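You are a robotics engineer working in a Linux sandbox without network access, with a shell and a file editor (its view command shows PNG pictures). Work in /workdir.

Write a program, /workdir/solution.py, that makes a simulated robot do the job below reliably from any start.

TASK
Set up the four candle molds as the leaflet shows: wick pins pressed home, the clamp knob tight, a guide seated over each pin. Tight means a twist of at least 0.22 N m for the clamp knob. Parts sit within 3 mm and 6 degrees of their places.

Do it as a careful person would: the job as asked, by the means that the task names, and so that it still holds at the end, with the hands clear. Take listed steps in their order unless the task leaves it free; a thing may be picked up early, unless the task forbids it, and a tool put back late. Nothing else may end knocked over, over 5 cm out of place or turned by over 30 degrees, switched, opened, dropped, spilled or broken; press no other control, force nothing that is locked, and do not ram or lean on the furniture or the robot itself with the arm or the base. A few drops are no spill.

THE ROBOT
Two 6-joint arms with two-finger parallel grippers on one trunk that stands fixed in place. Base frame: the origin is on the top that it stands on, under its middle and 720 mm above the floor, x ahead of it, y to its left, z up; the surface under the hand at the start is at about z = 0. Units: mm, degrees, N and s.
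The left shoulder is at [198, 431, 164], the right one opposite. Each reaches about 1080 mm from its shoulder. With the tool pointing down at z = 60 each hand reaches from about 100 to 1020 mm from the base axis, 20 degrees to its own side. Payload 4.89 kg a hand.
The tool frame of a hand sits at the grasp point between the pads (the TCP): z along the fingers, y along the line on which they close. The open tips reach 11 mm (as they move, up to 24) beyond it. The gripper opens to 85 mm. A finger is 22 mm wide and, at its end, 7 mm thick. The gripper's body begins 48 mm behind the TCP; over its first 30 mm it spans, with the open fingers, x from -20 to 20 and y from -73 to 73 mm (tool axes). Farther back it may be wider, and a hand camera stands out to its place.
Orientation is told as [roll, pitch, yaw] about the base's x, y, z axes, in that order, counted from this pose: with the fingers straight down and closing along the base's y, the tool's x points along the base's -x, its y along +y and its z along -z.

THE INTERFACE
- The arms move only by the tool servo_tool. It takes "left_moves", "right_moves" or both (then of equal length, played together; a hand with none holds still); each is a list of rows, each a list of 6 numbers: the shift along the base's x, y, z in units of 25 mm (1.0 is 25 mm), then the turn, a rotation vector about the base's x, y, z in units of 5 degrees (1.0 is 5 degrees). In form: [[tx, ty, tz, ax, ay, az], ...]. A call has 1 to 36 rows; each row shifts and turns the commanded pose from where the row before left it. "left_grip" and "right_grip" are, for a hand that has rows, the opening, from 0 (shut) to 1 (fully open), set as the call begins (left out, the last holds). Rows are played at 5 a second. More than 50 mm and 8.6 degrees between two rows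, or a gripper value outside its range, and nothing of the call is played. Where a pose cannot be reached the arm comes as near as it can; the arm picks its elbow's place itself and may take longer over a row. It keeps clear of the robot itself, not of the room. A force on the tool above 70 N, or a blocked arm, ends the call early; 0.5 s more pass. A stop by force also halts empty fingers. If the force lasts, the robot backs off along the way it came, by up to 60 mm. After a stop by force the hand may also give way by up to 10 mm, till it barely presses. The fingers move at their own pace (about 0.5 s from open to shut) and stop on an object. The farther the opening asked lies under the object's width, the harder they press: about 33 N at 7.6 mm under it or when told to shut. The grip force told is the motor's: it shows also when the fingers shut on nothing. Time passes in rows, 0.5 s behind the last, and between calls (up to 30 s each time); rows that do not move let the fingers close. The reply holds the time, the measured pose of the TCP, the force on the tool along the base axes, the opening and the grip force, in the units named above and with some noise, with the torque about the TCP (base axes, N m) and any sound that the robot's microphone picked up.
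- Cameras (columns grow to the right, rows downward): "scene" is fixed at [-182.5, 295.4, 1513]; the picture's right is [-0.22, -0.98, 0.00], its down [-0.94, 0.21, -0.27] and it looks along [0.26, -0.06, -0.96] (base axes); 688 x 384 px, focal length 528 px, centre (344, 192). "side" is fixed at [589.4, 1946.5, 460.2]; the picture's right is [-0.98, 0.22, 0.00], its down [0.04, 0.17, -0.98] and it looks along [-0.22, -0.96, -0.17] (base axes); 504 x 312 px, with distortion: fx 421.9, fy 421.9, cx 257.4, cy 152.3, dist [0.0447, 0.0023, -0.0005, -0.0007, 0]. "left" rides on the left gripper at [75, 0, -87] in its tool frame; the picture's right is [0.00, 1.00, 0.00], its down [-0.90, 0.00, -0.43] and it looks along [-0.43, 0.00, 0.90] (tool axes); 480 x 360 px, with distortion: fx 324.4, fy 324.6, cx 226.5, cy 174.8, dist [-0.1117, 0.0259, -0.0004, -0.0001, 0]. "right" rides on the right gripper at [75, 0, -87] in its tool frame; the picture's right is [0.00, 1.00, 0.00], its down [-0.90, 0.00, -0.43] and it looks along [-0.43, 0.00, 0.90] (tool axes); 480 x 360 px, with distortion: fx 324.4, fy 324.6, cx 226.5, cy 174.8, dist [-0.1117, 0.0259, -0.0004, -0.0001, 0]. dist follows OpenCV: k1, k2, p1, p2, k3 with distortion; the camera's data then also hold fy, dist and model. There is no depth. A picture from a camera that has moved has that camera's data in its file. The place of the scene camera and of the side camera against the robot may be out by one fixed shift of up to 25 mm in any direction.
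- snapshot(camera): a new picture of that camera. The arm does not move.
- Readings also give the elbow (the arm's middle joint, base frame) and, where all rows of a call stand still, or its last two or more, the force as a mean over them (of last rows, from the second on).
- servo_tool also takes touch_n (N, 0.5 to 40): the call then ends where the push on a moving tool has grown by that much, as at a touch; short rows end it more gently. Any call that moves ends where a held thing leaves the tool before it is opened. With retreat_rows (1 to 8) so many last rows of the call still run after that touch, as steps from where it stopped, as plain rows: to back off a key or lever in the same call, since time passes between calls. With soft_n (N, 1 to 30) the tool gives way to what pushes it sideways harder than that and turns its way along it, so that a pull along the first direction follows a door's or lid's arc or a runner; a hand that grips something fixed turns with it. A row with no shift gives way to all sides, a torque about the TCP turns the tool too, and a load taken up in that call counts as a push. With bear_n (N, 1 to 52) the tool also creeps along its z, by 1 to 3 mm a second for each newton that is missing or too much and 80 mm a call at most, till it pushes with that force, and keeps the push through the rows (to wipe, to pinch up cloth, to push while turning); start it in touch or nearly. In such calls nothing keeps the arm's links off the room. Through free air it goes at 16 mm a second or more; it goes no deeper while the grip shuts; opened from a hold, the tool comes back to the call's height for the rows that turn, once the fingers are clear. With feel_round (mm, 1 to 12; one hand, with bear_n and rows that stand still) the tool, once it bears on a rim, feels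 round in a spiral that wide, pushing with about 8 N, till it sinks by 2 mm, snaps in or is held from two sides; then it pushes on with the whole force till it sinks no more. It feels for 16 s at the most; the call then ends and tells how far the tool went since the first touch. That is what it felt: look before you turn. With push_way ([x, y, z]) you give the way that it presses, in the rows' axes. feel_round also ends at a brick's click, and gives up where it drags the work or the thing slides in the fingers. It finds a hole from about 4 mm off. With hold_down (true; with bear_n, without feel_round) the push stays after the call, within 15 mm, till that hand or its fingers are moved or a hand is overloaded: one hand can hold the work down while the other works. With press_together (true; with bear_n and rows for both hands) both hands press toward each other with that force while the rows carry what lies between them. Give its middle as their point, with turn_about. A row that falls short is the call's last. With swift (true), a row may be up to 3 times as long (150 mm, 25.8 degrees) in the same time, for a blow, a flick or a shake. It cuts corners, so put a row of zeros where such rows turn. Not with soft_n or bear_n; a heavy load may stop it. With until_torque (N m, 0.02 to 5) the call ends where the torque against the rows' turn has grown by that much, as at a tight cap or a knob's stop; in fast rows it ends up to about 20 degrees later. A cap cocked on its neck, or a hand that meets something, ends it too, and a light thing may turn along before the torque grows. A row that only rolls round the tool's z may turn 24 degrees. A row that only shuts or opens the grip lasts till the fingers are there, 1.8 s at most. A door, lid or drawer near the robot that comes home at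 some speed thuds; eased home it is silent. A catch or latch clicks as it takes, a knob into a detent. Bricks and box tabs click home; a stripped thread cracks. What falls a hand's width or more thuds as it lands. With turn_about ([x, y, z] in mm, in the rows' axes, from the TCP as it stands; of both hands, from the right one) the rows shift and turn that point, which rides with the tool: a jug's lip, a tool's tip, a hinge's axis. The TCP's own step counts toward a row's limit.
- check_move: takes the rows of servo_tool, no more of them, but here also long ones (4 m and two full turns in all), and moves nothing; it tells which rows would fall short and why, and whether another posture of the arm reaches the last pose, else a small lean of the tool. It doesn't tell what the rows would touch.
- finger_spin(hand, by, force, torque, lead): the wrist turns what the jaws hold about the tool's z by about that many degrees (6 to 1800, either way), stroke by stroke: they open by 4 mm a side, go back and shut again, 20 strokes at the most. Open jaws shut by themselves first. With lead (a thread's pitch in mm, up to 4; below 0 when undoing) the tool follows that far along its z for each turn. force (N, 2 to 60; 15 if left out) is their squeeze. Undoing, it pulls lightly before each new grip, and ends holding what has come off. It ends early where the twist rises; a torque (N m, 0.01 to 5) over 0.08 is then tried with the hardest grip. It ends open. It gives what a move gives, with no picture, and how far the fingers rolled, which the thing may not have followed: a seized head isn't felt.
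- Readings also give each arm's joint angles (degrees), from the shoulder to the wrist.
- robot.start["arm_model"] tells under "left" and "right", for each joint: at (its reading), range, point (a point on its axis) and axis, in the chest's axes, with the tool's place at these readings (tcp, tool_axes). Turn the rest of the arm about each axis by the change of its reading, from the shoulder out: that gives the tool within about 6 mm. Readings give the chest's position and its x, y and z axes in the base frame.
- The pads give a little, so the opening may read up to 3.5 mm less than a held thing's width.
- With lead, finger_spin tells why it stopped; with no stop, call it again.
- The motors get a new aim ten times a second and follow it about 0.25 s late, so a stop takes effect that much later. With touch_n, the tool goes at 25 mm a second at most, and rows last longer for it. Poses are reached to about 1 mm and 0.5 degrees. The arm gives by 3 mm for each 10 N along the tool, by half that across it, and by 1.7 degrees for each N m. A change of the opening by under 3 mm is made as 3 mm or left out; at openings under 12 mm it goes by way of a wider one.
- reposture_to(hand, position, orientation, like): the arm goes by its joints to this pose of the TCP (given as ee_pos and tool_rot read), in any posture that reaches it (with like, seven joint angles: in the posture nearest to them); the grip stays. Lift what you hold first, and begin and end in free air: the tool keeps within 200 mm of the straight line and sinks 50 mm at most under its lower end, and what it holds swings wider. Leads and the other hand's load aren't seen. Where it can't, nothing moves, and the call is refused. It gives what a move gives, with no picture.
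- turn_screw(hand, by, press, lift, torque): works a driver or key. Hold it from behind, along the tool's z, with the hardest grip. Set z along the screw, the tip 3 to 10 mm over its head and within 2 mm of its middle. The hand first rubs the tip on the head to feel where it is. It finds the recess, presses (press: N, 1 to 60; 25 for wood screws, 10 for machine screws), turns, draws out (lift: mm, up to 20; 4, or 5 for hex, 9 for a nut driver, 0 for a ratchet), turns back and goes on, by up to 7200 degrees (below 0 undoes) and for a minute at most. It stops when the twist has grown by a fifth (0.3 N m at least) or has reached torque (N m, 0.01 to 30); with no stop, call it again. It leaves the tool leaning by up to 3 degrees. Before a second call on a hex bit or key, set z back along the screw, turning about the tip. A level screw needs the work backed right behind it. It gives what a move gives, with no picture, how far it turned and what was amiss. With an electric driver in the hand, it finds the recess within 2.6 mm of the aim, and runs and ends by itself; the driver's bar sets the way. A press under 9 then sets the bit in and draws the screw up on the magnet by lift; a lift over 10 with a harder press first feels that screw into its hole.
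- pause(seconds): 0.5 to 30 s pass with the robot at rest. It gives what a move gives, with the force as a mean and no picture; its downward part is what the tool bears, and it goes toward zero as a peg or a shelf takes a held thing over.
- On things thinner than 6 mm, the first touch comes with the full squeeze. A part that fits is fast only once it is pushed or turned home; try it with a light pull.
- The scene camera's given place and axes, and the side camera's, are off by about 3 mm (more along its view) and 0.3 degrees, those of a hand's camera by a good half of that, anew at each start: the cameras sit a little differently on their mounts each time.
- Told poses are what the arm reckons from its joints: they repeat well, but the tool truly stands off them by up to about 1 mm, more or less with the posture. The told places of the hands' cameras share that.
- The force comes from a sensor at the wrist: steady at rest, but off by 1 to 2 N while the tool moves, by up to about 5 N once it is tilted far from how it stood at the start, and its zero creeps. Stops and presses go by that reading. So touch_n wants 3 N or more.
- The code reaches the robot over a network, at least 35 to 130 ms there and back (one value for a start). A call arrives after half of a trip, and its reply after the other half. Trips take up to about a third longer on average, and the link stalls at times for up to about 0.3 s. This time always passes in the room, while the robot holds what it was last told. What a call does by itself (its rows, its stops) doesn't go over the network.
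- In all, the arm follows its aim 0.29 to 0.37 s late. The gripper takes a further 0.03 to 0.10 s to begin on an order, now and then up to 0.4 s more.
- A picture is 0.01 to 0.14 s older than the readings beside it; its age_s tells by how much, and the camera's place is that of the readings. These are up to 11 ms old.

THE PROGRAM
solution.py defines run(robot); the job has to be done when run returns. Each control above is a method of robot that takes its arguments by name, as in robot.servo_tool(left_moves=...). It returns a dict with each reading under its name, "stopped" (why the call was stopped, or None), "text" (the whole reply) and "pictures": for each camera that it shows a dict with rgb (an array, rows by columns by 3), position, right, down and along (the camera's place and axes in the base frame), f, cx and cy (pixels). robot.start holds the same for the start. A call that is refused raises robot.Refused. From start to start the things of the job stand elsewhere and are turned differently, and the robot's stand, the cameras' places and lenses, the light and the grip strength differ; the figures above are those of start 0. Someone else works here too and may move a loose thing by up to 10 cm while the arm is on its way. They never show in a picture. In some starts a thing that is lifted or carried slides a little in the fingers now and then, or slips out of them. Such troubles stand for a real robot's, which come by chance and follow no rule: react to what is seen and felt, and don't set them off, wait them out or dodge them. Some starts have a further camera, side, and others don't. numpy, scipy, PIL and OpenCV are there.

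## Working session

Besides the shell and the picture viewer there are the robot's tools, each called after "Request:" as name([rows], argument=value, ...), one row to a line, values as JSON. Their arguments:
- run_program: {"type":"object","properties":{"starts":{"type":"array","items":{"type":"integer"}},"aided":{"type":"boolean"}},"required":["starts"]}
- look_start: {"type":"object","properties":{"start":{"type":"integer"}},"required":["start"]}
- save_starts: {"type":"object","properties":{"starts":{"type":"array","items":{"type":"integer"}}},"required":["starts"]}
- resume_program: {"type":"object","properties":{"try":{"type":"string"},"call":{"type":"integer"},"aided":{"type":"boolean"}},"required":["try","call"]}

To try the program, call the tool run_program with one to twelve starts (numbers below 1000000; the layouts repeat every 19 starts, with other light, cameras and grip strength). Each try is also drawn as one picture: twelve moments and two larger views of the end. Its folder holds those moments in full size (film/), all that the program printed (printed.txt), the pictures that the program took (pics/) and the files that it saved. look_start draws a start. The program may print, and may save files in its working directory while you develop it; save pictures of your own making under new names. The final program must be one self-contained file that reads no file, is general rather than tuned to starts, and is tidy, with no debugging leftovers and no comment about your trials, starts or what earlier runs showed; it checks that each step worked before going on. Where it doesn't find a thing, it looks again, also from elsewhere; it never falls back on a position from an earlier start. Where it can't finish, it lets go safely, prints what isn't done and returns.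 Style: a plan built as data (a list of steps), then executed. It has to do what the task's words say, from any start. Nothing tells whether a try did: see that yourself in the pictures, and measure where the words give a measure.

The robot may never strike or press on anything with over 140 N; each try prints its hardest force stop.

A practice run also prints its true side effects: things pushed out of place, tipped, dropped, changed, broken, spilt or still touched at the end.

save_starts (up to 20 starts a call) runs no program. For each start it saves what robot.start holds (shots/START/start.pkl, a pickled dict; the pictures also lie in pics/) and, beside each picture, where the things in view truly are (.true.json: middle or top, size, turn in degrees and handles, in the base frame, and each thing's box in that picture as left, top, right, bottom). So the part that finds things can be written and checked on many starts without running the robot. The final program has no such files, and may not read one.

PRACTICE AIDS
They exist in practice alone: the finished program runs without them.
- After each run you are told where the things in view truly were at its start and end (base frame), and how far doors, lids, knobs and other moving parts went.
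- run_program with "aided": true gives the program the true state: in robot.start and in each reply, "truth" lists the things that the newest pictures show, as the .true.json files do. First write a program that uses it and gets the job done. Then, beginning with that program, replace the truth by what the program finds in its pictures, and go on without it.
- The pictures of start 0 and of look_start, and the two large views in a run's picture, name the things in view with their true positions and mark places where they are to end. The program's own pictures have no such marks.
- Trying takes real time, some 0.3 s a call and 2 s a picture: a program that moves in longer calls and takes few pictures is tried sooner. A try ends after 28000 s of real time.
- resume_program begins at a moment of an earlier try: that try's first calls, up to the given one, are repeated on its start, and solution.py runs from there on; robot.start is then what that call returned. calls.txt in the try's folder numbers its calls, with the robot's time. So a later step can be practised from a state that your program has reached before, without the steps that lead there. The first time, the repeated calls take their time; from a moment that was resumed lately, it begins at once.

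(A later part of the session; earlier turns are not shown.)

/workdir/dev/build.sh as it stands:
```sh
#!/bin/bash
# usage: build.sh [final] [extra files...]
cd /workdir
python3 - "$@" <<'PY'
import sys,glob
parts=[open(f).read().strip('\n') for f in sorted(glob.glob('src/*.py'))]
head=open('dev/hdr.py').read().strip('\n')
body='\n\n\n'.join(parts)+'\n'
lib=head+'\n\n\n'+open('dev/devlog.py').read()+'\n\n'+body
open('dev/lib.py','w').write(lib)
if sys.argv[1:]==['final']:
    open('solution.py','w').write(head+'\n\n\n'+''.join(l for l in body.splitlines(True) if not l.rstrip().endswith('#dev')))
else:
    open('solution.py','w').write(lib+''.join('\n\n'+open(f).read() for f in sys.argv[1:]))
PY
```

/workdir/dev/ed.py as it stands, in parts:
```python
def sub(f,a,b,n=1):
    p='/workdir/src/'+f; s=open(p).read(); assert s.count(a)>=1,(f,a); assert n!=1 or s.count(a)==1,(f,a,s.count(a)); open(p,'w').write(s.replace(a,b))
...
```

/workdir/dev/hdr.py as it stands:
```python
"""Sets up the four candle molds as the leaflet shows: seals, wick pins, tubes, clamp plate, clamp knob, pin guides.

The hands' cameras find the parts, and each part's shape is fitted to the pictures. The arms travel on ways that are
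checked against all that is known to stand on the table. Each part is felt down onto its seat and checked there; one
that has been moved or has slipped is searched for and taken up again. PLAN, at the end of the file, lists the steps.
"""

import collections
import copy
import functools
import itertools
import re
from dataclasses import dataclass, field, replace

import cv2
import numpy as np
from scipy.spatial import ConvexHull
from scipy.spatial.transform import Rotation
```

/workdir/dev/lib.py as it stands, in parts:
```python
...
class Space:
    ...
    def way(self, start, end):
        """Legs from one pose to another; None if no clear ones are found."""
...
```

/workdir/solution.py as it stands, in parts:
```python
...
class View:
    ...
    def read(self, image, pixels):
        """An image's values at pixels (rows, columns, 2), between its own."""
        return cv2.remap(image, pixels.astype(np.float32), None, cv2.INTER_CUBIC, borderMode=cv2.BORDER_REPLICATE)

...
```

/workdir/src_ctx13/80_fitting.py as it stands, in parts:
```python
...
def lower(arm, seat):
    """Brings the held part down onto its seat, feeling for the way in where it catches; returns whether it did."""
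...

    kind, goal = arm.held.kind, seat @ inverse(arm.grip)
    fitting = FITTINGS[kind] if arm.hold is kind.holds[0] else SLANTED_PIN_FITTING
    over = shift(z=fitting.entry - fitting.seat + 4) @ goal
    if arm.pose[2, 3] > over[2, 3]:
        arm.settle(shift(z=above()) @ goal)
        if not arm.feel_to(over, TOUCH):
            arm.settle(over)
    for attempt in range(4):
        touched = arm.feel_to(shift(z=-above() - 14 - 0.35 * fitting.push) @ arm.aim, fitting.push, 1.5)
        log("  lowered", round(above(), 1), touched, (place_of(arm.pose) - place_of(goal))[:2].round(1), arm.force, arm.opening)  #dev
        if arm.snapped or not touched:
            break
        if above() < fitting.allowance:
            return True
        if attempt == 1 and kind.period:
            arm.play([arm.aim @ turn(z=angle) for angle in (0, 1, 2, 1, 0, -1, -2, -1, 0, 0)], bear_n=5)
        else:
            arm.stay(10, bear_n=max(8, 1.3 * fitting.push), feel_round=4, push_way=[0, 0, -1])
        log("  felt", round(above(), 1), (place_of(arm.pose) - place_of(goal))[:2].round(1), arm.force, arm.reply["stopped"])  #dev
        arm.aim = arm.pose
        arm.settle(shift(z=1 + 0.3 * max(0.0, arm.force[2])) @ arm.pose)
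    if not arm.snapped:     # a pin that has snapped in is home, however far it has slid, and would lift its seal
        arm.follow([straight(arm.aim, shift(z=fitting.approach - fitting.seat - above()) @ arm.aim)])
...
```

View /workdir/runs/052_start309/film.png

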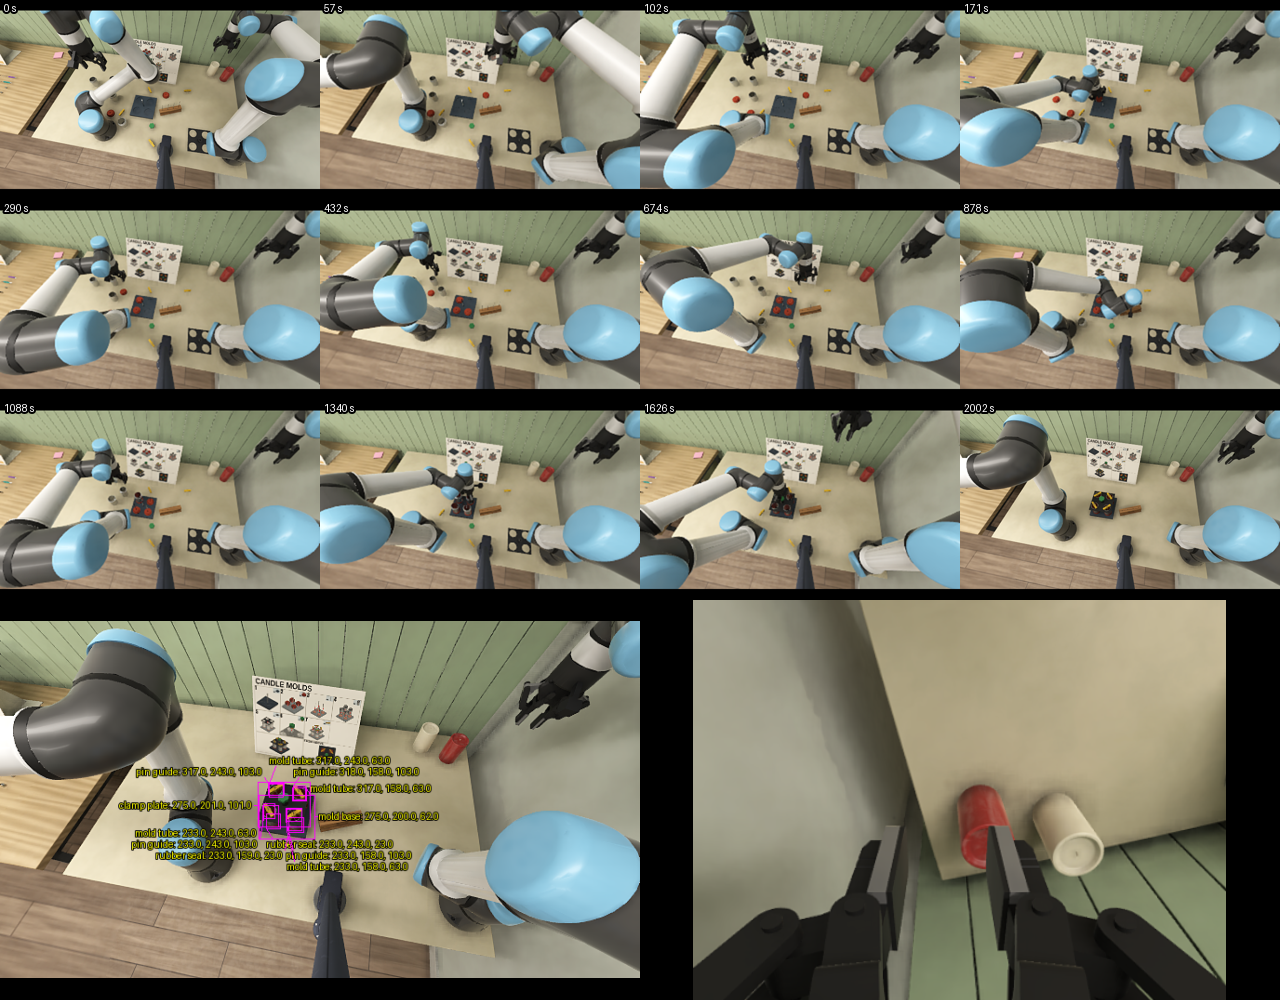

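```bash
cd /workdir/dev; ./r <<'E'
from ed import *
sub('80_fitting.py','for attempt in range(4):','for attempt in range(6):')
sub('80_fitting.py','if attempt == 1 and kind.period:','if attempt % 3 == 1 and kind.period:')
E
./build.sh; cd ..; for f in runs/052_*/log.txt; do echo -n "$f: "; grep -a '^  knob' $f | tail -1 | tr '\n' ' '; grep -a '^  spun' $f | tail -1 | cut -c1-150; done
```

```text
runs/052_start110/log.txt:   knob (0.0 -0.1 112.3 | 0.0 0.0 9.8) 0.8   spun 0.0 2 144.8 the twist at the wrist rose to the torque asked for 1107.6
runs/052_start111/log.txt:   knob (0.0 -0.1 114.0 | 0.0 0.0 11.0) 0.8714285714285714   spun 0.0 2 146.2 the twist at the wrist rose to the torque asked for 1123.9
runs/052_start112/log.txt:   knob (-0.1 0.0 113.0 | 0.0 0.0 17.8) 0.855072463768116   spun 0.0 2 147.7 the twist at the wrist rose to the torque asked for 1049.3
runs/052_start113/log.txt:   knob (-0.0 0.0 112.9 | 0.0 0.0 9.0) 0.8405797101449275   spun 4.0 2 147.0 the twist at the wrist rose to the torque asked for 1058.5
runs/052_start119/log.txt:   knob (-0.1 0.0 112.4 | 0.0 0.0 11.0) 0.6944444444444444   spun 0.0 2 144.1 the twist at the wrist rose to the torque asked for 1125.6
runs/052_start309/log.txt:   knob (-0.1 0.0 113.5 | 0.0 0.0 13.3) 0.7941176470588235   spun 0.0 2 145.0 the twist at the wrist rose to the torque asked for 1639.3
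runs/052_start93/log.txt:   knob (-0.0 -0.0 112.2 | 0.0 0.0 20.5) 0.8769230769230769   spun 0.0 2 147.6 the twist at the wrist rose to the torque asked for 1073.8
runs/052_start95/log.txt:   knob (-0.1 0.0 112.4 | 0.0 0.0 8.5) 0.7   spun 0.0 2 146.1 the twist at the wrist rose to the torque asked for 1307.0
runs/052_start96/log.txt:   knob (-0.0 -0.0 112.2 | 0.0 0.0 61.2) 0.8636363636363636   spun 0.0 2 148.9 the twist at the wrist rose to the torque asked for 1012.9
runs/052_start97/log.txt:   knob (-0.1 0.0 113.0 | 0.0 0.0 18.1) 0.5070422535211268   spun 0.0 2 145.1 the twist at the wrist rose to the torque asked for 1084.3
runs/052_start98/log.txt:   knob (-0.1 -0.0 111.7 | 0.0 0.0 16.9) 0.8571428571428571   spun 0.0 2 146.7 the twist at the wrist rose to the torque asked for 1033.5
runs/052_start99/log.txt:   knob (-0.1 0.0 113.3 | 0.0 0.0 9.8) 0.8169014084507042   spun 0.0 2 146.5 the twist at the wrist rose to the torque asked for 1360.7
```

Request:
run_program(starts=[114,115,116,117,118,120,121,122,123,124,125,126])

```text
start 114: the program ran to its end; ended at 1443 s after 719 calls; force stops 0; side effects: none; picture: runs/053_start114/film.png
truly, at the start (base frame, mm): mold base middle [285.0, 202.0, 62.0], turned -94.0 degrees; rubber seal middle [172.0, 608.0, 12.0], turned 1.0 degrees; mold tube middle [414.0, 521.0, 38.0], turned -76.0 degrees; pin guide middle [131.0, -51.0, 10.0], turned -68.0 degrees; rubber seal middle [90.0, 270.0, 12.0], turned -82.0 degrees; mold tube middle [445.0, 293.0, 38.0], turned 20.0 degrees; pin guide middle [121.0, 187.0, 10.0], turned 112.0 degrees; rubber seal middle [198.0, 406.0, 12.0], turned -24.0 degrees; mold tube middle [319.0, 424.0, 38.0], turned 88.0 degrees; pin guide middle [477.0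, -160.0, 10.0], turned 85.0 degrees; rubber seal middle [307.0, 672.0, 12.0], turned -4.0 degrees; mold tube middle [164.0, 510.0, 38.0], turned 118.0 degrees; pin guide middle [455.0, 145.0, 10.0], turned 56.0 degrees; clamp plate middle [101.0, -197.0, 12.0], turned 9.0 degrees; wick pin middle [285.0, 8.0, 63.0], turned -90.0 degrees; wick pin middle [285.0, -32.0, 63.0], turned -90.0 degrees
truly, at the end (base frame, mm): mold base middle [285.0, 202.0, 62.0], turned -94.0 degrees; rubber seal middle [330.0, 242.0, 23.0], turned 5.0 degrees; mold tube middle [325.0, 157.0, 63.0], turned -65.0 degrees; pin guide middle [325.0, 157.0, 103.0], turned 41.0 degrees; rubber seal middle [246.0, 247.0, 23.0], turned 141.0 degrees; mold tube middle [241.0, 162.0, 63.0], turned 88.0 degrees; pin guide middle [246.0, 248.0, 103.0], turned 41.0 degrees; rubber seal middle [324.0, 157.0, 23.0], turned 151.0 degrees; mold tube middle [246.0, 248.0, 63.0], turned 38.0 degrees; pin guide middle [330.0, 242.0, 103.0], turned -49.0 degrees; rubber seal middle [241.0, 162.0, 23.0], turned 8.0 degrees; mold tube middle [330.0, 242.0, 63.0], turned -95.0 degrees; pin guide middle [240.0, 162.0, 103.0], turned 132.0 degrees; clamp plate middle [285.0, 203.0, 101.0], turned -3.0 degrees; wick pin middle [246.0, 247.0, 74.0], turned -28.0 degrees; wick pin middle [241.0, 162.0, 75.0], turned -117.0 degrees
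The four molds are set up.

start 115: the program ran to its end; ended at 1305 s after 650 calls; force stops 0; side effects: none; picture: runs/053_start115/film.png
truly, at the start (base frame, mm): mold base middle [393.0, -41.0, 62.0], turned -71.0 degrees; rubber seal middle [497.0, 318.0, 12.0], turned -162.0 degrees; mold tube middle [178.0, 41.0, 38.0], turned 72.0 degrees; pin guide middle [474.0, -252.0, 10.0], turned 150.0 degrees; rubber seal middle [316.0, 163.0, 12.0], turned -102.0 degrees; mold tube middle [72.0, 133.0, 38.0], turned -57.0 degrees; pin guide middle [495.0, -320.0, 10.0], turned 84.0 degrees; rubber seal middle [92.0, 286.0, 12.0], turned 107.0 degrees; mold tube middle [296.0, 251.0, 38.0], turned 123.0 degrees; pin guide middle [350.0, -225.0, 10.0], turned 28.0 degrees; rubber seal middle [217.0, 348.0, 12.0], turned 15.0 degrees; mold tube middle [273.0, 505.0, 38.0], turned -100.0 degrees; pin guide middle [90.0, -100.0, 10.0], turned 38.0 degrees; clamp plate middle [263.0, -395.0, 12.0], turned -65.0 degrees; wick pin middle [213.0, -128.0, 63.0], turned -85.0 degrees; wick pin middle [217.0, -168.0, 63.0], turned -85.0 degrees
truly, at the end (base frame, mm): mold base middle [392.0, -41.0, 62.0], turned -71.0 degrees; rubber seal middle [367.0, -95.0, 23.0], turned -65.0 degrees; mold tube middle [418.0, 13.0, 63.0], turned 48.0 degrees; pin guide middle [366.0, -95.0, 103.0], turned -25.0 degrees; rubber seal middle [418.0, 13.0, 23.0], turned 39.0 degrees; mold tube middle [367.0, -95.0, 63.0], turned 51.0 degrees; pin guide middle [446.0, -67.0, 103.0], turned -115.0 degrees; rubber seal middle [446.0, -67.0, 23.0], turned 23.0 degrees; mold tube middle [338.0, -15.0, 63.0], turned -172.0 degrees; pin guide middle [418.0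, 13.0, 103.0], turned -25.0 degrees; rubber seal middle [339.0, -15.0, 23.0], turned -132.0 degrees; mold tube middle [446.0, -67.0, 63.0], turned -171.0 degrees; pin guide middle [338.0, -15.0, 103.0], turned -116.0 degrees; clamp plate middle [392.0, -41.0, 101.0], turned 20.0 degrees; wick pin middle [418.0, 13.0, 74.0], turned 102.0 degrees; wick pin middle [339.0, -15.0, 74.0], turned -2.0 degrees
seat rubber seal 2: the rubber seal is not where it should be
The four molds are set up.

start 116: the program ran to its end; ended at 1474 s after 706 calls; force stops 0; side effects: none; picture: runs/053_start116/film.png
truly, at the start (base frame, mm): mold base middle [309.0, 125.0, 62.0], turned 90.0 degrees; rubber seal middle [435.0, 478.0, 12.0], turned 169.0 degrees; mold tube middle [196.0, 316.0, 38.0], turned -34.0 degrees; pin guide middle [143.0, -32.0, 10.0], turned 156.0 degrees; rubber seal middle [391.0, 294.0, 12.0], turned -28.0 degrees; mold tube middle [231.0, 451.0, 38.0], turned 82.0 degrees; pin guide middle [427.0, -178.0, 10.0], turned 10.0 degrees; rubber seal middle [80.0, 184.0, 12.0], turned -12.0 degrees; mold tube middle [326.0, 527.0, 38.0], turned 175.0 degrees; pin guide middle [179.0, 135.0, 10.0], turned -65.0 degrees; rubber seal middle [197.0, 542.0, 12.0], turned 149.0 degrees; mold tube middle [291.0, 258.0, 38.0], turned -87.0 degrees; pin guide middle [182.0, -193.0, 10.0], turned -143.0 degrees; clamp plate middle [417.0, -336.0, 12.0], turned -174.0 degrees; wick pin middle [261.0, -63.0, 63.0], turned -69.0 degrees; wick pin middle [275.0, -100.0, 63.0], turned -69.0 degrees
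truly, at the end (base frame, mm): mold base middle [309.0, 126.0, 62.0], turned 90.0 degrees; rubber seal middle [266.0, 83.0, 23.0], turned -147.0 degrees; mold tube middle [267.0, 168.0, 63.0], turned 177.0 degrees; pin guide middle [267.0, 167.0, 103.0], turned 45.0 degrees; rubber seal middle [350.0, 168.0, 23.0], turned 63.0 degrees; mold tube middle [351.0, 83.0, 63.0], turned -8.0 degrees; pin guide middle [351.0, 83.0, 103.0], turned -134.0 degrees; rubber seal middle [267.0, 168.0, 23.0], turned -147.0 degrees; mold tube middle [267.0, 83.0, 63.0], turned -139.0 degrees; pin guide middle [351.0, 169.0, 103.0], turned 136.0 degrees; rubber seal middle [351.0, 83.0, 23.0], turned 27.0 degrees; mold tube middle [350.0, 169.0, 63.0], turned -102.0 degrees; pin guide middle [267.0, 83.0, 103.0], turned -45.0 degrees; clamp plate middle [309.0, 125.0, 101.0], turned -90.0 degrees; wick pin middle [350.0, 168.0, 74.0], turned 38.0 degrees; wick pin middle [267.0, 168.0, 74.0], turned 111.0 degrees
stand mold tube 1: the mold tube is not where it should be
The four molds are set up.

start 117: the program ran to its end; ended at 1424 s after 689 calls; force stops 0; side effects: none; picture: runs/053_start117/film.png
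truly, at the start (base frame, mm): mold base middle [275.0, 107.0, 62.0], turned -87.0 degrees; rubber seal middle [451.0, 367.0, 12.0], turned 92.0 degrees; mold tube middle [416.0, 261.0, 38.0], turned -87.0 degrees; pin guide middle [147.0, -36.0, 10.0], turned -120.0 degrees; rubber seal middle [62.0, 192.0, 12.0], turned 93.0 degrees; mold tube middle [316.0, 485.0, 38.0], turned -101.0 degrees; pin guide middle [526.0, -287.0, 10.0], turned 5.0 degrees; rubber seal middle [5.0, 290.0, 12.0], turned 124.0 degrees; mold tube middle [262.0, 377.0, 38.0], turned 17.0 degrees; pin guide middle [405.0, -41.0, 10.0], turned -157.0 degrees; rubber seal middle [530.0, 429.0, 12.0], turned -67.0 degrees; mold tube middle [256.0, 260.0, 38.0], turned 2.0 degrees; pin guide middle [426.0, 153.0, 10.0], turned -142.0 degrees; clamp plate middle [254.0, -344.0, 12.0], turned 1.0 degrees; wick pin middle [308.0, -72.0, 63.0], turned -99.0 degrees; clamp knob middle [475.0, -15.0, 13.0], turned 150.0 degrees
truly, at the end (base frame, mm): mold base middle [274.0, 107.0, 62.0], turned -87.0 degrees; rubber seal middle [314.0, 152.0, 23.0], turned 175.0 degrees; mold tube middle [229.0, 147.0, 63.0], turned -25.0 degrees; pin guide middle [230.0, 146.0, 103.0], turned 49.0 degrees; rubber seal middle [230.0, 147.0, 23.0], turned -38.0 degrees; mold tube middle [318.0, 67.0, 63.0], turned -144.0 degrees; pin guide middle [235.0, 62.0, 103.0], turned 138.0 degrees; rubber seal middle [318.0, 67.0, 23.0], turned 52.0 degrees; mold tube middle [235.0, 62.0, 63.0], turned -175.0 degrees; pin guide middle [314.0, 151.0, 103.0], turned 139.0 degrees; rubber seal middle [235.0, 62.0, 23.0], turned -4.0 degrees; mold tube middle [314.0, 152.0, 63.0], turned -86.0 degrees; pin guide middle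 [318.0, 68.0, 103.0], turned -132.0 degrees; clamp plate middle [275.0, 107.0, 101.0], turned 4.0 degrees; wick pin middle [314.0, 152.0, 74.0], turned 33.0 degrees; wick pin middle [230.0, 147.0, 74.0], turned 113.0 degrees
seat pin guide 1: the pin guide is not where it should be
The four molds are set up.

start 118: the program ran to its end; ended at 1296 s after 627 calls; force stops 0; side effects: none; picture: runs/053_start118/film.png
truly, at the start (base frame, mm): mold base middle [275.0, 200.0, 62.0], turned -90.0 degrees; rubber seal middle [180.0, 477.0, 12.0], turned 155.0 degrees; mold tube middle [132.0, 228.0, 38.0], turned -64.0 degrees; pin guide middle [328.0, 3.0, 10.0], turned -164.0 degrees; rubber seal middle [207.0, 370.0, 12.0], turned 58.0 degrees; mold tube middle [314.0, 371.0, 38.0], turned 85.0 degrees; pin guide middle [80.0, 135.0, 10.0], turned 79.0 degrees; rubber seal middle [387.0, 650.0, 12.0], turned -150.0 degrees; mold tube middle [412.0, 279.0, 38.0], turned -68.0 degrees; pin guide middle [328.0, -98.0, 10.0], turned -27.0 degrees; rubber seal middle [307.0, 520.0, 12.0], turned -159.0 degrees; mold tube middle [411.0, 384.0, 38.0], turned -153.0 degrees; pin guide middle [536.0, -25.0, 10.0], turned 127.0 degrees; clamp plate middle [216.0, -254.0, 12.0], turned -85.0 degrees; wick pin middle [228.0, 64.0, 63.0], turned -100.0 degrees; wick pin middle [208.0, -54.0, 63.0], turned -100.0 degrees
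truly, at the end (base frame, mm): mold base middle [275.0, 200.0, 62.0], turned -90.0 degrees; rubber seal middle [317.0, 157.0, 23.0], turned -144.0 degrees; mold tube middle [233.0, 241.0, 63.0], turned 70.0 degrees; pin guide middle [318.0, 241.0, 103.0], turned 135.0 degrees; rubber seal middle [317.0, 241.0, 23.0], turned 119.0 degrees; mold tube middle [233.0, 157.0, 63.0], turned 149.0 degrees; pin guide middle [233.0, 241.0, 103.0], turned -135.0 degrees; rubber seal middle [233.0, 157.0, 23.0], turned -134.0 degrees; mold tube middle [318.0, 241.0, 63.0], turned -157.0 degrees; pin guide middle [233.0, 157.0, 103.0], turned -45.0 degrees; rubber seal middle [233.0, 242.0, 23.0], turned 157.0 degrees; mold tube middle [317.0, 157.0, 63.0], turned -123.0 degrees; pin guide middle [317.0, 157.0, 103.0], turned -135.0 degrees; clamp plate middle [275.0, 199.0, 101.0], turned -90.0 degrees; wick pin middle [317.0, 241.0, 74.0], turned 44.0 degrees; wick pin middle [233.0, 242.0, 74.0], turned -21.0 degrees
The four molds are set up.

start 120: the program ran to its end; ended at 1363 s after 669 calls; force stops 0; side effects: none; picture: runs/053_start120/film.png
truly, at the start (base frame, mm): mold base middle [270.0, 192.0, 62.0], turned -83.0 degrees; rubber seal middle [90.0, 233.0, 12.0], turned 50.0 degrees; mold tube middle [320.0, 455.0, 38.0], turned 9.0 degrees; pin guide middle [70.0, 92.0, 10.0], turned 116.0 degrees; rubber seal middle [340.0, 612.0, 12.0], turned -115.0 degrees; mold tube middle [446.0, 195.0, 38.0], turned -117.0 degrees; pin guide middle [382.0, 23.0, 10.0], turned 100.0 degrees; rubber seal middle [296.0, 365.0, 12.0], turned 86.0 degrees; mold tube middle [430.0, 524.0, 38.0], turned 150.0 degrees; pin guide middle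 [213.0, 362.0, 10.0], turned -48.0 degrees; rubber seal middle [233.0, 518.0, 12.0], turned -70.0 degrees; mold tube middle [83.0, 550.0, 38.0], turned -42.0 degrees; pin guide middle [436.0, -10.0, 10.0], turned 53.0 degrees; clamp plate middle [403.0, -256.0, 12.0], turned -17.0 degrees; wick pin middle [187.0, 23.0, 63.0], turned -54.0 degrees; wick pin middle [210.0, -10.0, 63.0], turned -54.0 degrees
truly, at the end (base frame, mm): mold base middle [270.0, 193.0, 62.0], turned -83.0 degrees; rubber seal middle [223.0, 230.0, 23.0], turned 163.0 degrees; mold tube middle [223.0, 229.0, 63.0], turned 46.0 degrees; pin guide middle [223.0, 229.0, 103.0], turned -128.0 degrees; rubber seal middle [233.0, 145.0, 23.0], turned 91.0 degrees; mold tube middle [307.0, 240.0, 63.0], turned 159.0 degrees; pin guide middle [307.0, 240.0, 103.0], turned -38.0 degrees; rubber seal middle [307.0, 240.0, 23.0], turned -147.0 degrees; mold tube middle [234.0, 145.0, 63.0], turned -173.0 degrees; pin guide middle [317.0, 156.0, 103.0], turned 52.0 degrees; rubber seal middle [317.0, 156.0, 23.0], turned -168.0 degrees; mold tube middle [318.0, 156.0, 63.0], turned -34.0 degrees; pin guide middle [233.0, 145.0, 103.0], turned 142.0 degrees; clamp plate middle [270.0, 192.0, 101.0], turned 7.0 degrees; wick pin middle [307.0, 240.0, 74.0], turned -153.0 degrees; wick pin middle [223.0, 229.0, 75.0], turned 166.0 degrees
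seat rubber seal 3: the rubber seal has left the left hand
The four molds are set up.

start 121: the program ran to its end; ended at 1480 s after 747 calls; force stops 0; side effects: none; picture: runs/053_start121/film.png
truly, at the start (base frame, mm): mold base middle [217.0, 222.0, 62.0], turned 6.0 degrees; rubber seal middle [386.0, 134.0, 12.0], turned 132.0 degrees; mold tube middle [424.0, 313.0, 38.0], turned -179.0 degrees; pin guide middle [103.0, 38.0, 10.0], turned 15.0 degrees; rubber seal middle [202.0, 389.0, 12.0], turned -106.0 degrees; mold tube middle [212.0, 484.0, 38.0], turned 134.0 degrees; pin guide middle [426.0, 63.0, 10.0], turned 167.0 degrees; rubber seal middle [451.0, 433.0, 12.0], turned 17.0 degrees; mold tube middle [179.0, 681.0, 38.0], turned -170.0 degrees; pin guide middle [310.0, 72.0, 10.0], turned -68.0 degrees; rubber seal middle [334.0, 406.0, 12.0], turned 70.0 degrees; mold tube middle [400.0, 574.0, 38.0], turned -123.0 degrees; pin guide middle [367.0, -181.0, 10.0], turned -112.0 degrees; clamp plate middle [98.0, -207.0, 12.0], turned -18.0 degrees; clamp knob middle [30.0, 115.0, 13.0], turned 158.0 degrees; leaflet middle [639.0, 118.0, 133.0], turned -95.0 degrees
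truly, at the end (base frame, mm): mold base middle [241.0, 187.0, 62.0], turned 2.0 degrees; rubber seal middle [282.0, 230.0, 23.0], turned -121.0 degrees; mold tube middle [283.0, 230.0, 63.0], turned 78.0 degrees; pin guide middle [285.0, 146.0, 103.0], turned 47.0 degrees; rubber seal middle [285.0, 146.0, 23.0], turned 88.0 degrees; mold tube middle [285.0, 146.0, 63.0], turned -149.0 degrees; pin guide middle [282.0, 231.0, 103.0], turned -43.0 degrees; rubber seal middle [200.0, 143.0, 23.0], turned 95.0 degrees; mold tube middle [200.0, 144.0, 63.0], turned 162.0 degrees; pin guide middle [198.0, 228.0, 103.0], turned 46.0 degrees; rubber seal middle [197.0, 228.0, 23.0], turned -48.0 degrees; mold tube middle [197.0, 229.0, 63.0], turned -90.0 degrees; pin guide middle [200.0, 144.0, 103.0], turned -44.0 degrees; clamp plate middle [241.0, 187.0, 101.0], turned 2.0 degrees; wick pin middle [282.0, 230.0, 74.0], turned 47.0 degrees; wick pin middle [197.0, 228.0, 74.0], turned -19.0 degrees
The four molds are set up.

start 122: the program ran to its end; ended at 1275 s after 658 calls; force stops 0; side effects: none; picture: runs/053_start122/film.png
truly, at the start (base frame, mm): mold base middle [362.0, 0.0, 62.0], turned 179.0 degrees; rubber seal middle [106.0, 160.0, 12.0], turned 137.0 degrees; mold tube middle [274.0, 140.0, 38.0], turned -97.0 degrees; pin guide middle [330.0, -295.0, 10.0], turned 137.0 degrees; rubber seal middle [180.0, 41.0, 12.0], turned 116.0 degrees; mold tube middle [398.0, 179.0, 38.0], turned -91.0 degrees; pin guide middle [312.0, -167.0, 10.0], turned -117.0 degrees; rubber seal middle [179.0, 282.0, 12.0], turned -110.0 degrees; mold tube middle [314.0, 273.0, 38.0], turned 155.0 degrees; pin guide middle [201.0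, -46.0, 10.0], turned 168.0 degrees; rubber seal middle [201.0, 435.0, 12.0], turned -98.0 degrees; mold tube middle [362.0, 442.0, 38.0], turned 97.0 degrees; pin guide middle [381.0, -214.0, 10.0], turned 142.0 degrees; clamp plate middle [265.0, -448.0, 12.0], turned 23.0 degrees; wick pin middle [142.0, -126.0, 63.0], turned -73.0 degrees; wick pin middle [154.0, -164.0, 63.0], turned -73.0 degrees
truly, at the end (base frame, mm): mold base middle [362.0, 0.0, 62.0], turned 179.0 degrees; rubber seal middle [319.0, -42.0, 23.0], turned -169.0 degrees; mold tube middle [321.0, 43.0, 63.0], turned -8.0 degrees; pin guide middle [404.0, -44.0, 103.0], turned -136.0 degrees; rubber seal middle [404.0, 41.0, 23.0], turned -96.0 degrees; mold tube middle [404.0, 41.0, 63.0], turned -167.0 degrees; pin guide middle [321.0, 43.0, 103.0], turned -136.0 degrees; rubber seal middle [321.0, 43.0, 23.0], turned 129.0 degrees; mold tube middle [319.0, -42.0, 63.0], turned -147.0 degrees; pin guide middle [405.0, 41.0, 103.0], turned 134.0 degrees; rubber seal middle [403.0, -43.0, 23.0], turned -24.0 degrees; mold tube middle [403.0, -44.0, 63.0], turned 81.0 degrees; pin guide middle [319.0, -41.0, 103.0], turned -46.0 degrees; clamp plate middle [362.0, 0.0, 101.0], turned 89.0 degrees; wick pin middle [404.0, 41.0, 74.0], turned 24.0 degrees; wick pin middle [321.0, 43.0, 74.0], turned 110.0 degrees
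seat rubber seal 2: the rubber seal is not where it should be
The four molds are set up.

start 123: the program ran to its end; ended at 1318 s after 663 calls; force stops 0; side effects: none; picture: runs/053_start123/film.png
truly, at the start (base frame, mm): mold base middle [275.0, 200.0, 62.0], turned -90.0 degrees; rubber seal middle [464.0, 94.0, 12.0], turned 83.0 degrees; mold tube middle [116.0, 600.0, 38.0], turned -79.0 degrees; pin guide middle [141.0, -115.0, 10.0], turned -62.0 degrees; rubber seal middle [214.0, 443.0, 12.0], turned -8.0 degrees; mold tube middle [134.0, 255.0, 38.0], turned -95.0 degrees; pin guide middle [72.0, 155.0, 10.0], turned -165.0 degrees; rubber seal middle [342.0, 533.0, 12.0], turned 97.0 degrees; mold tube middle [301.0, 447.0, 38.0], turned -152.0 degrees; pin guide middle [439.0, 285.0, 10.0], turned 174.0 degrees; rubber seal middle [317.0, 684.0, 12.0], turned -116.0 degrees; mold tube middle [415.0, 362.0, 38.0], turned 103.0 degrees; pin guide middle [587.0, -41.0, 10.0], turned -75.0 degrees; clamp plate middle [203.0, -273.0, 12.0], turned 167.0 degrees; wick pin middle [256.0, 55.0, 63.0], turned -79.0 degrees; wick pin middle [263.0, 16.0, 63.0], turned -79.0 degrees
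truly, at the end (base frame, mm): mold base middle [275.0, 200.0, 62.0], turned -90.0 degrees; rubber seal middle [317.0, 242.0, 23.0], turned -157.0 degrees; mold tube middle [317.0, 157.0, 63.0], turned 163.0 degrees; pin guide middle [233.0, 158.0, 103.0], turned 136.0 degrees; rubber seal middle [318.0, 158.0, 23.0], turned -128.0 degrees; mold tube middle [233.0, 243.0, 63.0], turned 147.0 degrees; pin guide middle [233.0, 243.0, 103.0], turned -135.0 degrees; rubber seal middle [233.0, 243.0, 23.0], turned 127.0 degrees; mold tube middle [233.0, 158.0, 63.0], turned -107.0 degrees; pin guide middle [317.0, 242.0, 103.0], turned 134.0 degrees; rubber seal middle [233.0, 158.0, 23.0], turned -101.0 degrees; mold tube middle [318.0, 243.0, 63.0], turned -1.0 degrees; pin guide middle [317.0, 157.0, 103.0], turned 45.0 degrees; clamp plate middle [275.0, 200.0, 101.0], turned 180.0 degrees; wick pin middle [317.0, 242.0, 74.0], turned 67.0 degrees; wick pin middle [233.0, 243.0, 74.0], turned -21.0 degrees
The four molds are set up.

start 124: the program ran to its end; ended at 1432 s after 697 calls; force stops 0; side effects: none; picture: runs/053_start124/film.png
truly, at the start (base frame, mm): mold base middle [276.0, -112.0, 62.0], turned -90.0 degrees; rubber seal middle [89.0, -100.0, 12.0], turned -80.0 degrees; mold tube middle [414.0, 261.0, 38.0], turned 154.0 degrees; pin guide middle [202.0, -270.0, 10.0], turned 109.0 degrees; rubber seal middle [67.0, 292.0, 12.0], turned 153.0 degrees; mold tube middle [415.0, -185.0, 38.0], turned 93.0 degrees; pin guide middle [-7.0, -280.0, 10.0], turned -142.0 degrees; rubber seal middle [299.0, 83.0, 12.0], turned -14.0 degrees; mold tube middle [459.0, 169.0, 38.0], turned 79.0 degrees; pin guide middle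 [361.0, -284.0, 10.0], turned 88.0 degrees; rubber seal middle [244.0, 223.0, 12.0], turned -177.0 degrees; mold tube middle [279.0, 377.0, 38.0], turned 23.0 degrees; pin guide middle [12.0, -198.0, 10.0], turned 64.0 degrees; clamp plate middle [219.0, -594.0, 12.0], turned -108.0 degrees; wick pin middle [280.0, -259.0, 63.0], turned -79.0 degrees; wick pin middle [287.0, -298.0, 63.0], turned -79.0 degrees
truly, at the end (base frame, mm): mold base middle [276.0, -112.0, 62.0], turned -90.0 degrees; rubber seal middle [234.0, -70.0, 23.0], turned 147.0 degrees; mold tube middle [234.0, -154.0, 63.0], turned -160.0 degrees; pin guide middle [318.0, -70.0, 103.0], turned 135.0 degrees; rubber seal middle [319.0, -154.0, 23.0], turned 17.0 degrees; mold tube middle [319.0, -70.0, 63.0], turned 139.0 degrees; pin guide middle [234.0, -70.0, 103.0], turned -134.0 degrees; rubber seal middle [318.0, -70.0, 23.0], turned 107.0 degrees; mold tube middle [233.0, -70.0, 63.0], turned 94.0 degrees; pin guide middle [318.0, -155.0, 103.0], turned -135.0 degrees; rubber seal middle [234.0, -155.0, 23.0], turned -71.0 degrees; mold tube middle [318.0, -155.0, 63.0], turned -51.0 degrees; pin guide middle [234.0, -155.0, 103.0], turned 135.0 degrees; clamp plate middle [276.0, -112.0, 101.0], turned 0.0 degrees; wick pin middle [318.0, -70.0, 74.0], turned 10.0 degrees; wick pin middle [234.0, -70.0, 74.0], turned 110.0 degrees
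seat pin guide 1: the pin guide is not where it should be
The four molds are set up.

start 125: the program ran to its end; ended at 1509 s after 695 calls; force stops 0; side effects: none; picture: runs/053_start125/film.png
truly, at the start (base frame, mm): mold base middle [289.0, -183.0, 62.0], turned -95.0 degrees; rubber seal middle [200.0, -18.0, 12.0], turned -114.0 degrees; mold tube middle [166.0, 87.0, 38.0], turned -67.0 degrees; pin guide middle [426.0, -319.0, 10.0], turned 137.0 degrees; rubber seal middle [311.0, 121.0, 12.0], turned -33.0 degrees; mold tube middle [98.0, -124.0, 38.0], turned 73.0 degrees; pin guide middle [518.0, -541.0, 10.0], turned -20.0 degrees; rubber seal middle [228.0, 301.0, 12.0], turned 152.0 degrees; mold tube middle [22.0, 124.0, 38.0], turned 178.0 degrees; pin guide middle [369.0, -424.0, 10.0], turned -155.0 degrees; rubber seal middle [439.0, 221.0, 12.0], turned 65.0 degrees; mold tube middle [317.0, 305.0, 38.0], turned -177.0 degrees; pin guide middle [466.0, -447.0, 10.0], turned 137.0 degrees; clamp plate middle [191.0, -681.0, 12.0], turned -96.0 degrees; wick pin middle [288.0, -437.0, 63.0], turned -95.0 degrees; wick pin middle [285.0, -477.0, 63.0], turned -95.0 degrees
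truly, at the end (base frame, mm): mold base middle [289.0, -183.0, 62.0], turned -95.0 degrees; rubber seal middle [251.0, -138.0, 23.0], turned 107.0 degrees; mold tube middle [244.0, -222.0, 63.0], turned 62.0 degrees; pin guide middle [251.0, -138.0, 103.0], turned 41.0 degrees; rubber seal middle [244.0, -222.0, 23.0], turned 67.0 degrees; mold tube middle [251.0, -137.0, 63.0], turned -141.0 degrees; pin guide middle [335.0, -144.0, 103.0], turned 131.0 degrees; rubber seal middle [334.0, -144.0, 23.0], turned 159.0 degrees; mold tube middle [328.0, -228.0, 63.0], turned -126.0 degrees; pin guide middle [244.0, -222.0, 103.0], turned -49.0 degrees; rubber seal middle [327.0, -228.0, 23.0], turned 62.0 degrees; mold tube middle [335.0, -144.0, 63.0], turned -92.0 degrees; pin guide middle [328.0, -229.0, 103.0], turned -139.0 degrees; clamp plate middle [289.0, -183.0, 101.0], turned -4.0 degrees; wick pin middle [334.0, -144.0, 74.0], turned -2.0 degrees; wick pin middle [244.0, -222.0, 74.0], turned 63.0 degrees
seat rubber seal 4: the rubber seal is not where it should be
put on the clamp knob: the clamp knob is not where it should be
The four molds are set up.

start 126: the program ran to its end; ended at 1546 s after 751 calls; force stops 0; side effects: none; picture: runs/053_start126/film.png
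truly, at the start (base frame, mm): mold base middle [265.0, 235.0, 62.0], turned -86.0 degrees; rubber seal middle [327.0, 86.0, 12.0], turned 140.0 degrees; mold tube middle [513.0, 557.0, 38.0], turned -20.0 degrees; pin guide middle [369.0, -155.0, 10.0], turned -99.0 degrees; rubber seal middle [407.0, 308.0, 12.0], turned 7.0 degrees; mold tube middle [204.0, 483.0, 38.0], turned -112.0 degrees; pin guide middle [397.0, 184.0, 10.0], turned 66.0 degrees; rubber seal middle [141.0, 637.0, 12.0], turned 94.0 degrees; mold tube middle [436.0, 394.0, 38.0], turned -54.0 degrees; pin guide middle [495.0, -152.0, 10.0], turned 139.0 degrees; rubber seal middle [325.0, 712.0, 12.0], turned -24.0 degrees; mold tube middle [304.0, 520.0, 38.0], turned 39.0 degrees; pin guide middle [130.0, -16.0, 10.0], turned -58.0 degrees; clamp plate middle [203.0, -248.0, 12.0], turned -168.0 degrees; clamp knob middle [401.0, 34.0, 13.0], turned 99.0 degrees; leaflet middle [640.0, 125.0, 133.0], turned -83.0 degrees
truly, at the end (base frame, mm): mold base middle [276.0, 217.0, 62.0], turned -88.0 degrees; rubber seal middle [233.0, 258.0, 23.0], turned 35.0 degrees; mold tube middle [233.0, 258.0, 63.0], turned 131.0 degrees; pin guide middle [232.0, 258.0, 103.0], turned 47.0 degrees; rubber seal middle [317.0, 260.0, 23.0], turned 172.0 degrees; mold tube middle [236.0, 173.0, 63.0], turned -81.0 degrees; pin guide middle [235.0, 174.0, 103.0], turned -43.0 degrees; rubber seal middle [320.0, 176.0, 23.0], turned 7.0 degrees; mold tube middle [317.0, 261.0, 63.0], turned -174.0 degrees; pin guide middle [320.0, 176.0, 103.0], turned -133.0 degrees; rubber seal middle [236.0, 173.0, 23.0], turned -8.0 degrees; mold tube middle [320.0, 176.0, 63.0], turned 35.0 degrees; pin guide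 middle [318.0, 260.0, 103.0], turned 137.0 degrees; clamp plate middle [276.0, 217.0, 101.0], turned -178.0 degrees; wick pin middle [317.0, 260.0, 74.0], turned 47.0 degrees; wick pin middle [233.0, 258.0, 74.0], turned -23.0 degrees
stand mold tube 2: the mold tube has left the left hand
The four molds are set up.
```

```bash
cd /workdir; cp -r src src_ctx14; dev/build.sh final; wc solution.py; awk 'length>120' solution.py | wc -l; python3 -m pyflakes solution.py 2>&1 | head; python3 - <<'E'
import ast,re,collections
src=open('/workdir/solution.py').read(); t=ast.parse(src)
words=collections.Counter(re.findall(r'[A-Za-z_]\w*',src))
defs=set()
for n in ast.walk(t):
    if isinstance(n,(ast.FunctionDef,ast.ClassDef)): defs.add(n.name)
    if isinstance(n,ast.Name) and isinstance(n.ctx,ast.Store): defs.add(n.id)
    if isinstance(n,ast.Attribute) and isinstance(n.ctx,ast.Store): defs.add(n.attr)
    if isinstance(n,ast.arg): defs.add(n.arg)
    if isinstance(n,ast.alias): defs.add(n.asname or n.name)
print('once:',[d for d in defs if words[d]<2])
# unused parameters / locals
for f in ast.walk(t):
    if isinstance(f,ast.FunctionDef):
        loads={n.id for n in ast.walk(f) if isinstance(n,ast.Name) and isinstance(n.ctx,ast.Load)}
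        st={n.id for n in ast.walk(f) if isinstance(n,ast.Name) and isinstance(n.ctx,ast.Store)}|{a.arg for a in f.args.args}
        un=st-loads-{'_','self'}
        if un: print(f.name,un)
import builtins
loads={n.id for n in ast.walk(t) if isinstance(n,ast.Name) and isinstance(n.ctx,ast.Load)}
exc={n.name for n in ast.walk(t) if isinstance(n,ast.ExceptHandler)}
print('undefined:',loads-defs-set(dir(builtins))-exc)
E
grep -n -i -E 'open\(|pickle|truth|log\(|#dev|debug|trial|layout|start [0-9]|earlier|practice|sleep' solution.py
```

```text
  2654  15904 129827 solution.py
0
python3.13: No module named pyflakes
once: ['run', '__add__']
marked_places {'score'}
screw_down {'seat'}
undefined: set()
332:    image, (y, x), strength = np.log(light + 0.2), np.mgrid[-14:15, -14:15], 0 * light
372:    return np.log((colours[..., ::2] + 0.02) / (colours[..., 1:2] + 0.02))
1316:    light, seen = np.log(view.read(view.channel("light"), view.pixels(points)).clip(0.02)), view.sees(points)
1382:        trial = np.where(spread[..., 2] < 0, -1.0, backing(views, images, spread)).mean(1)
1383:        better = trial > scores
1384:        middles[better], turns[better], scores[better] = moved[better], turned[better], trial[better]
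```

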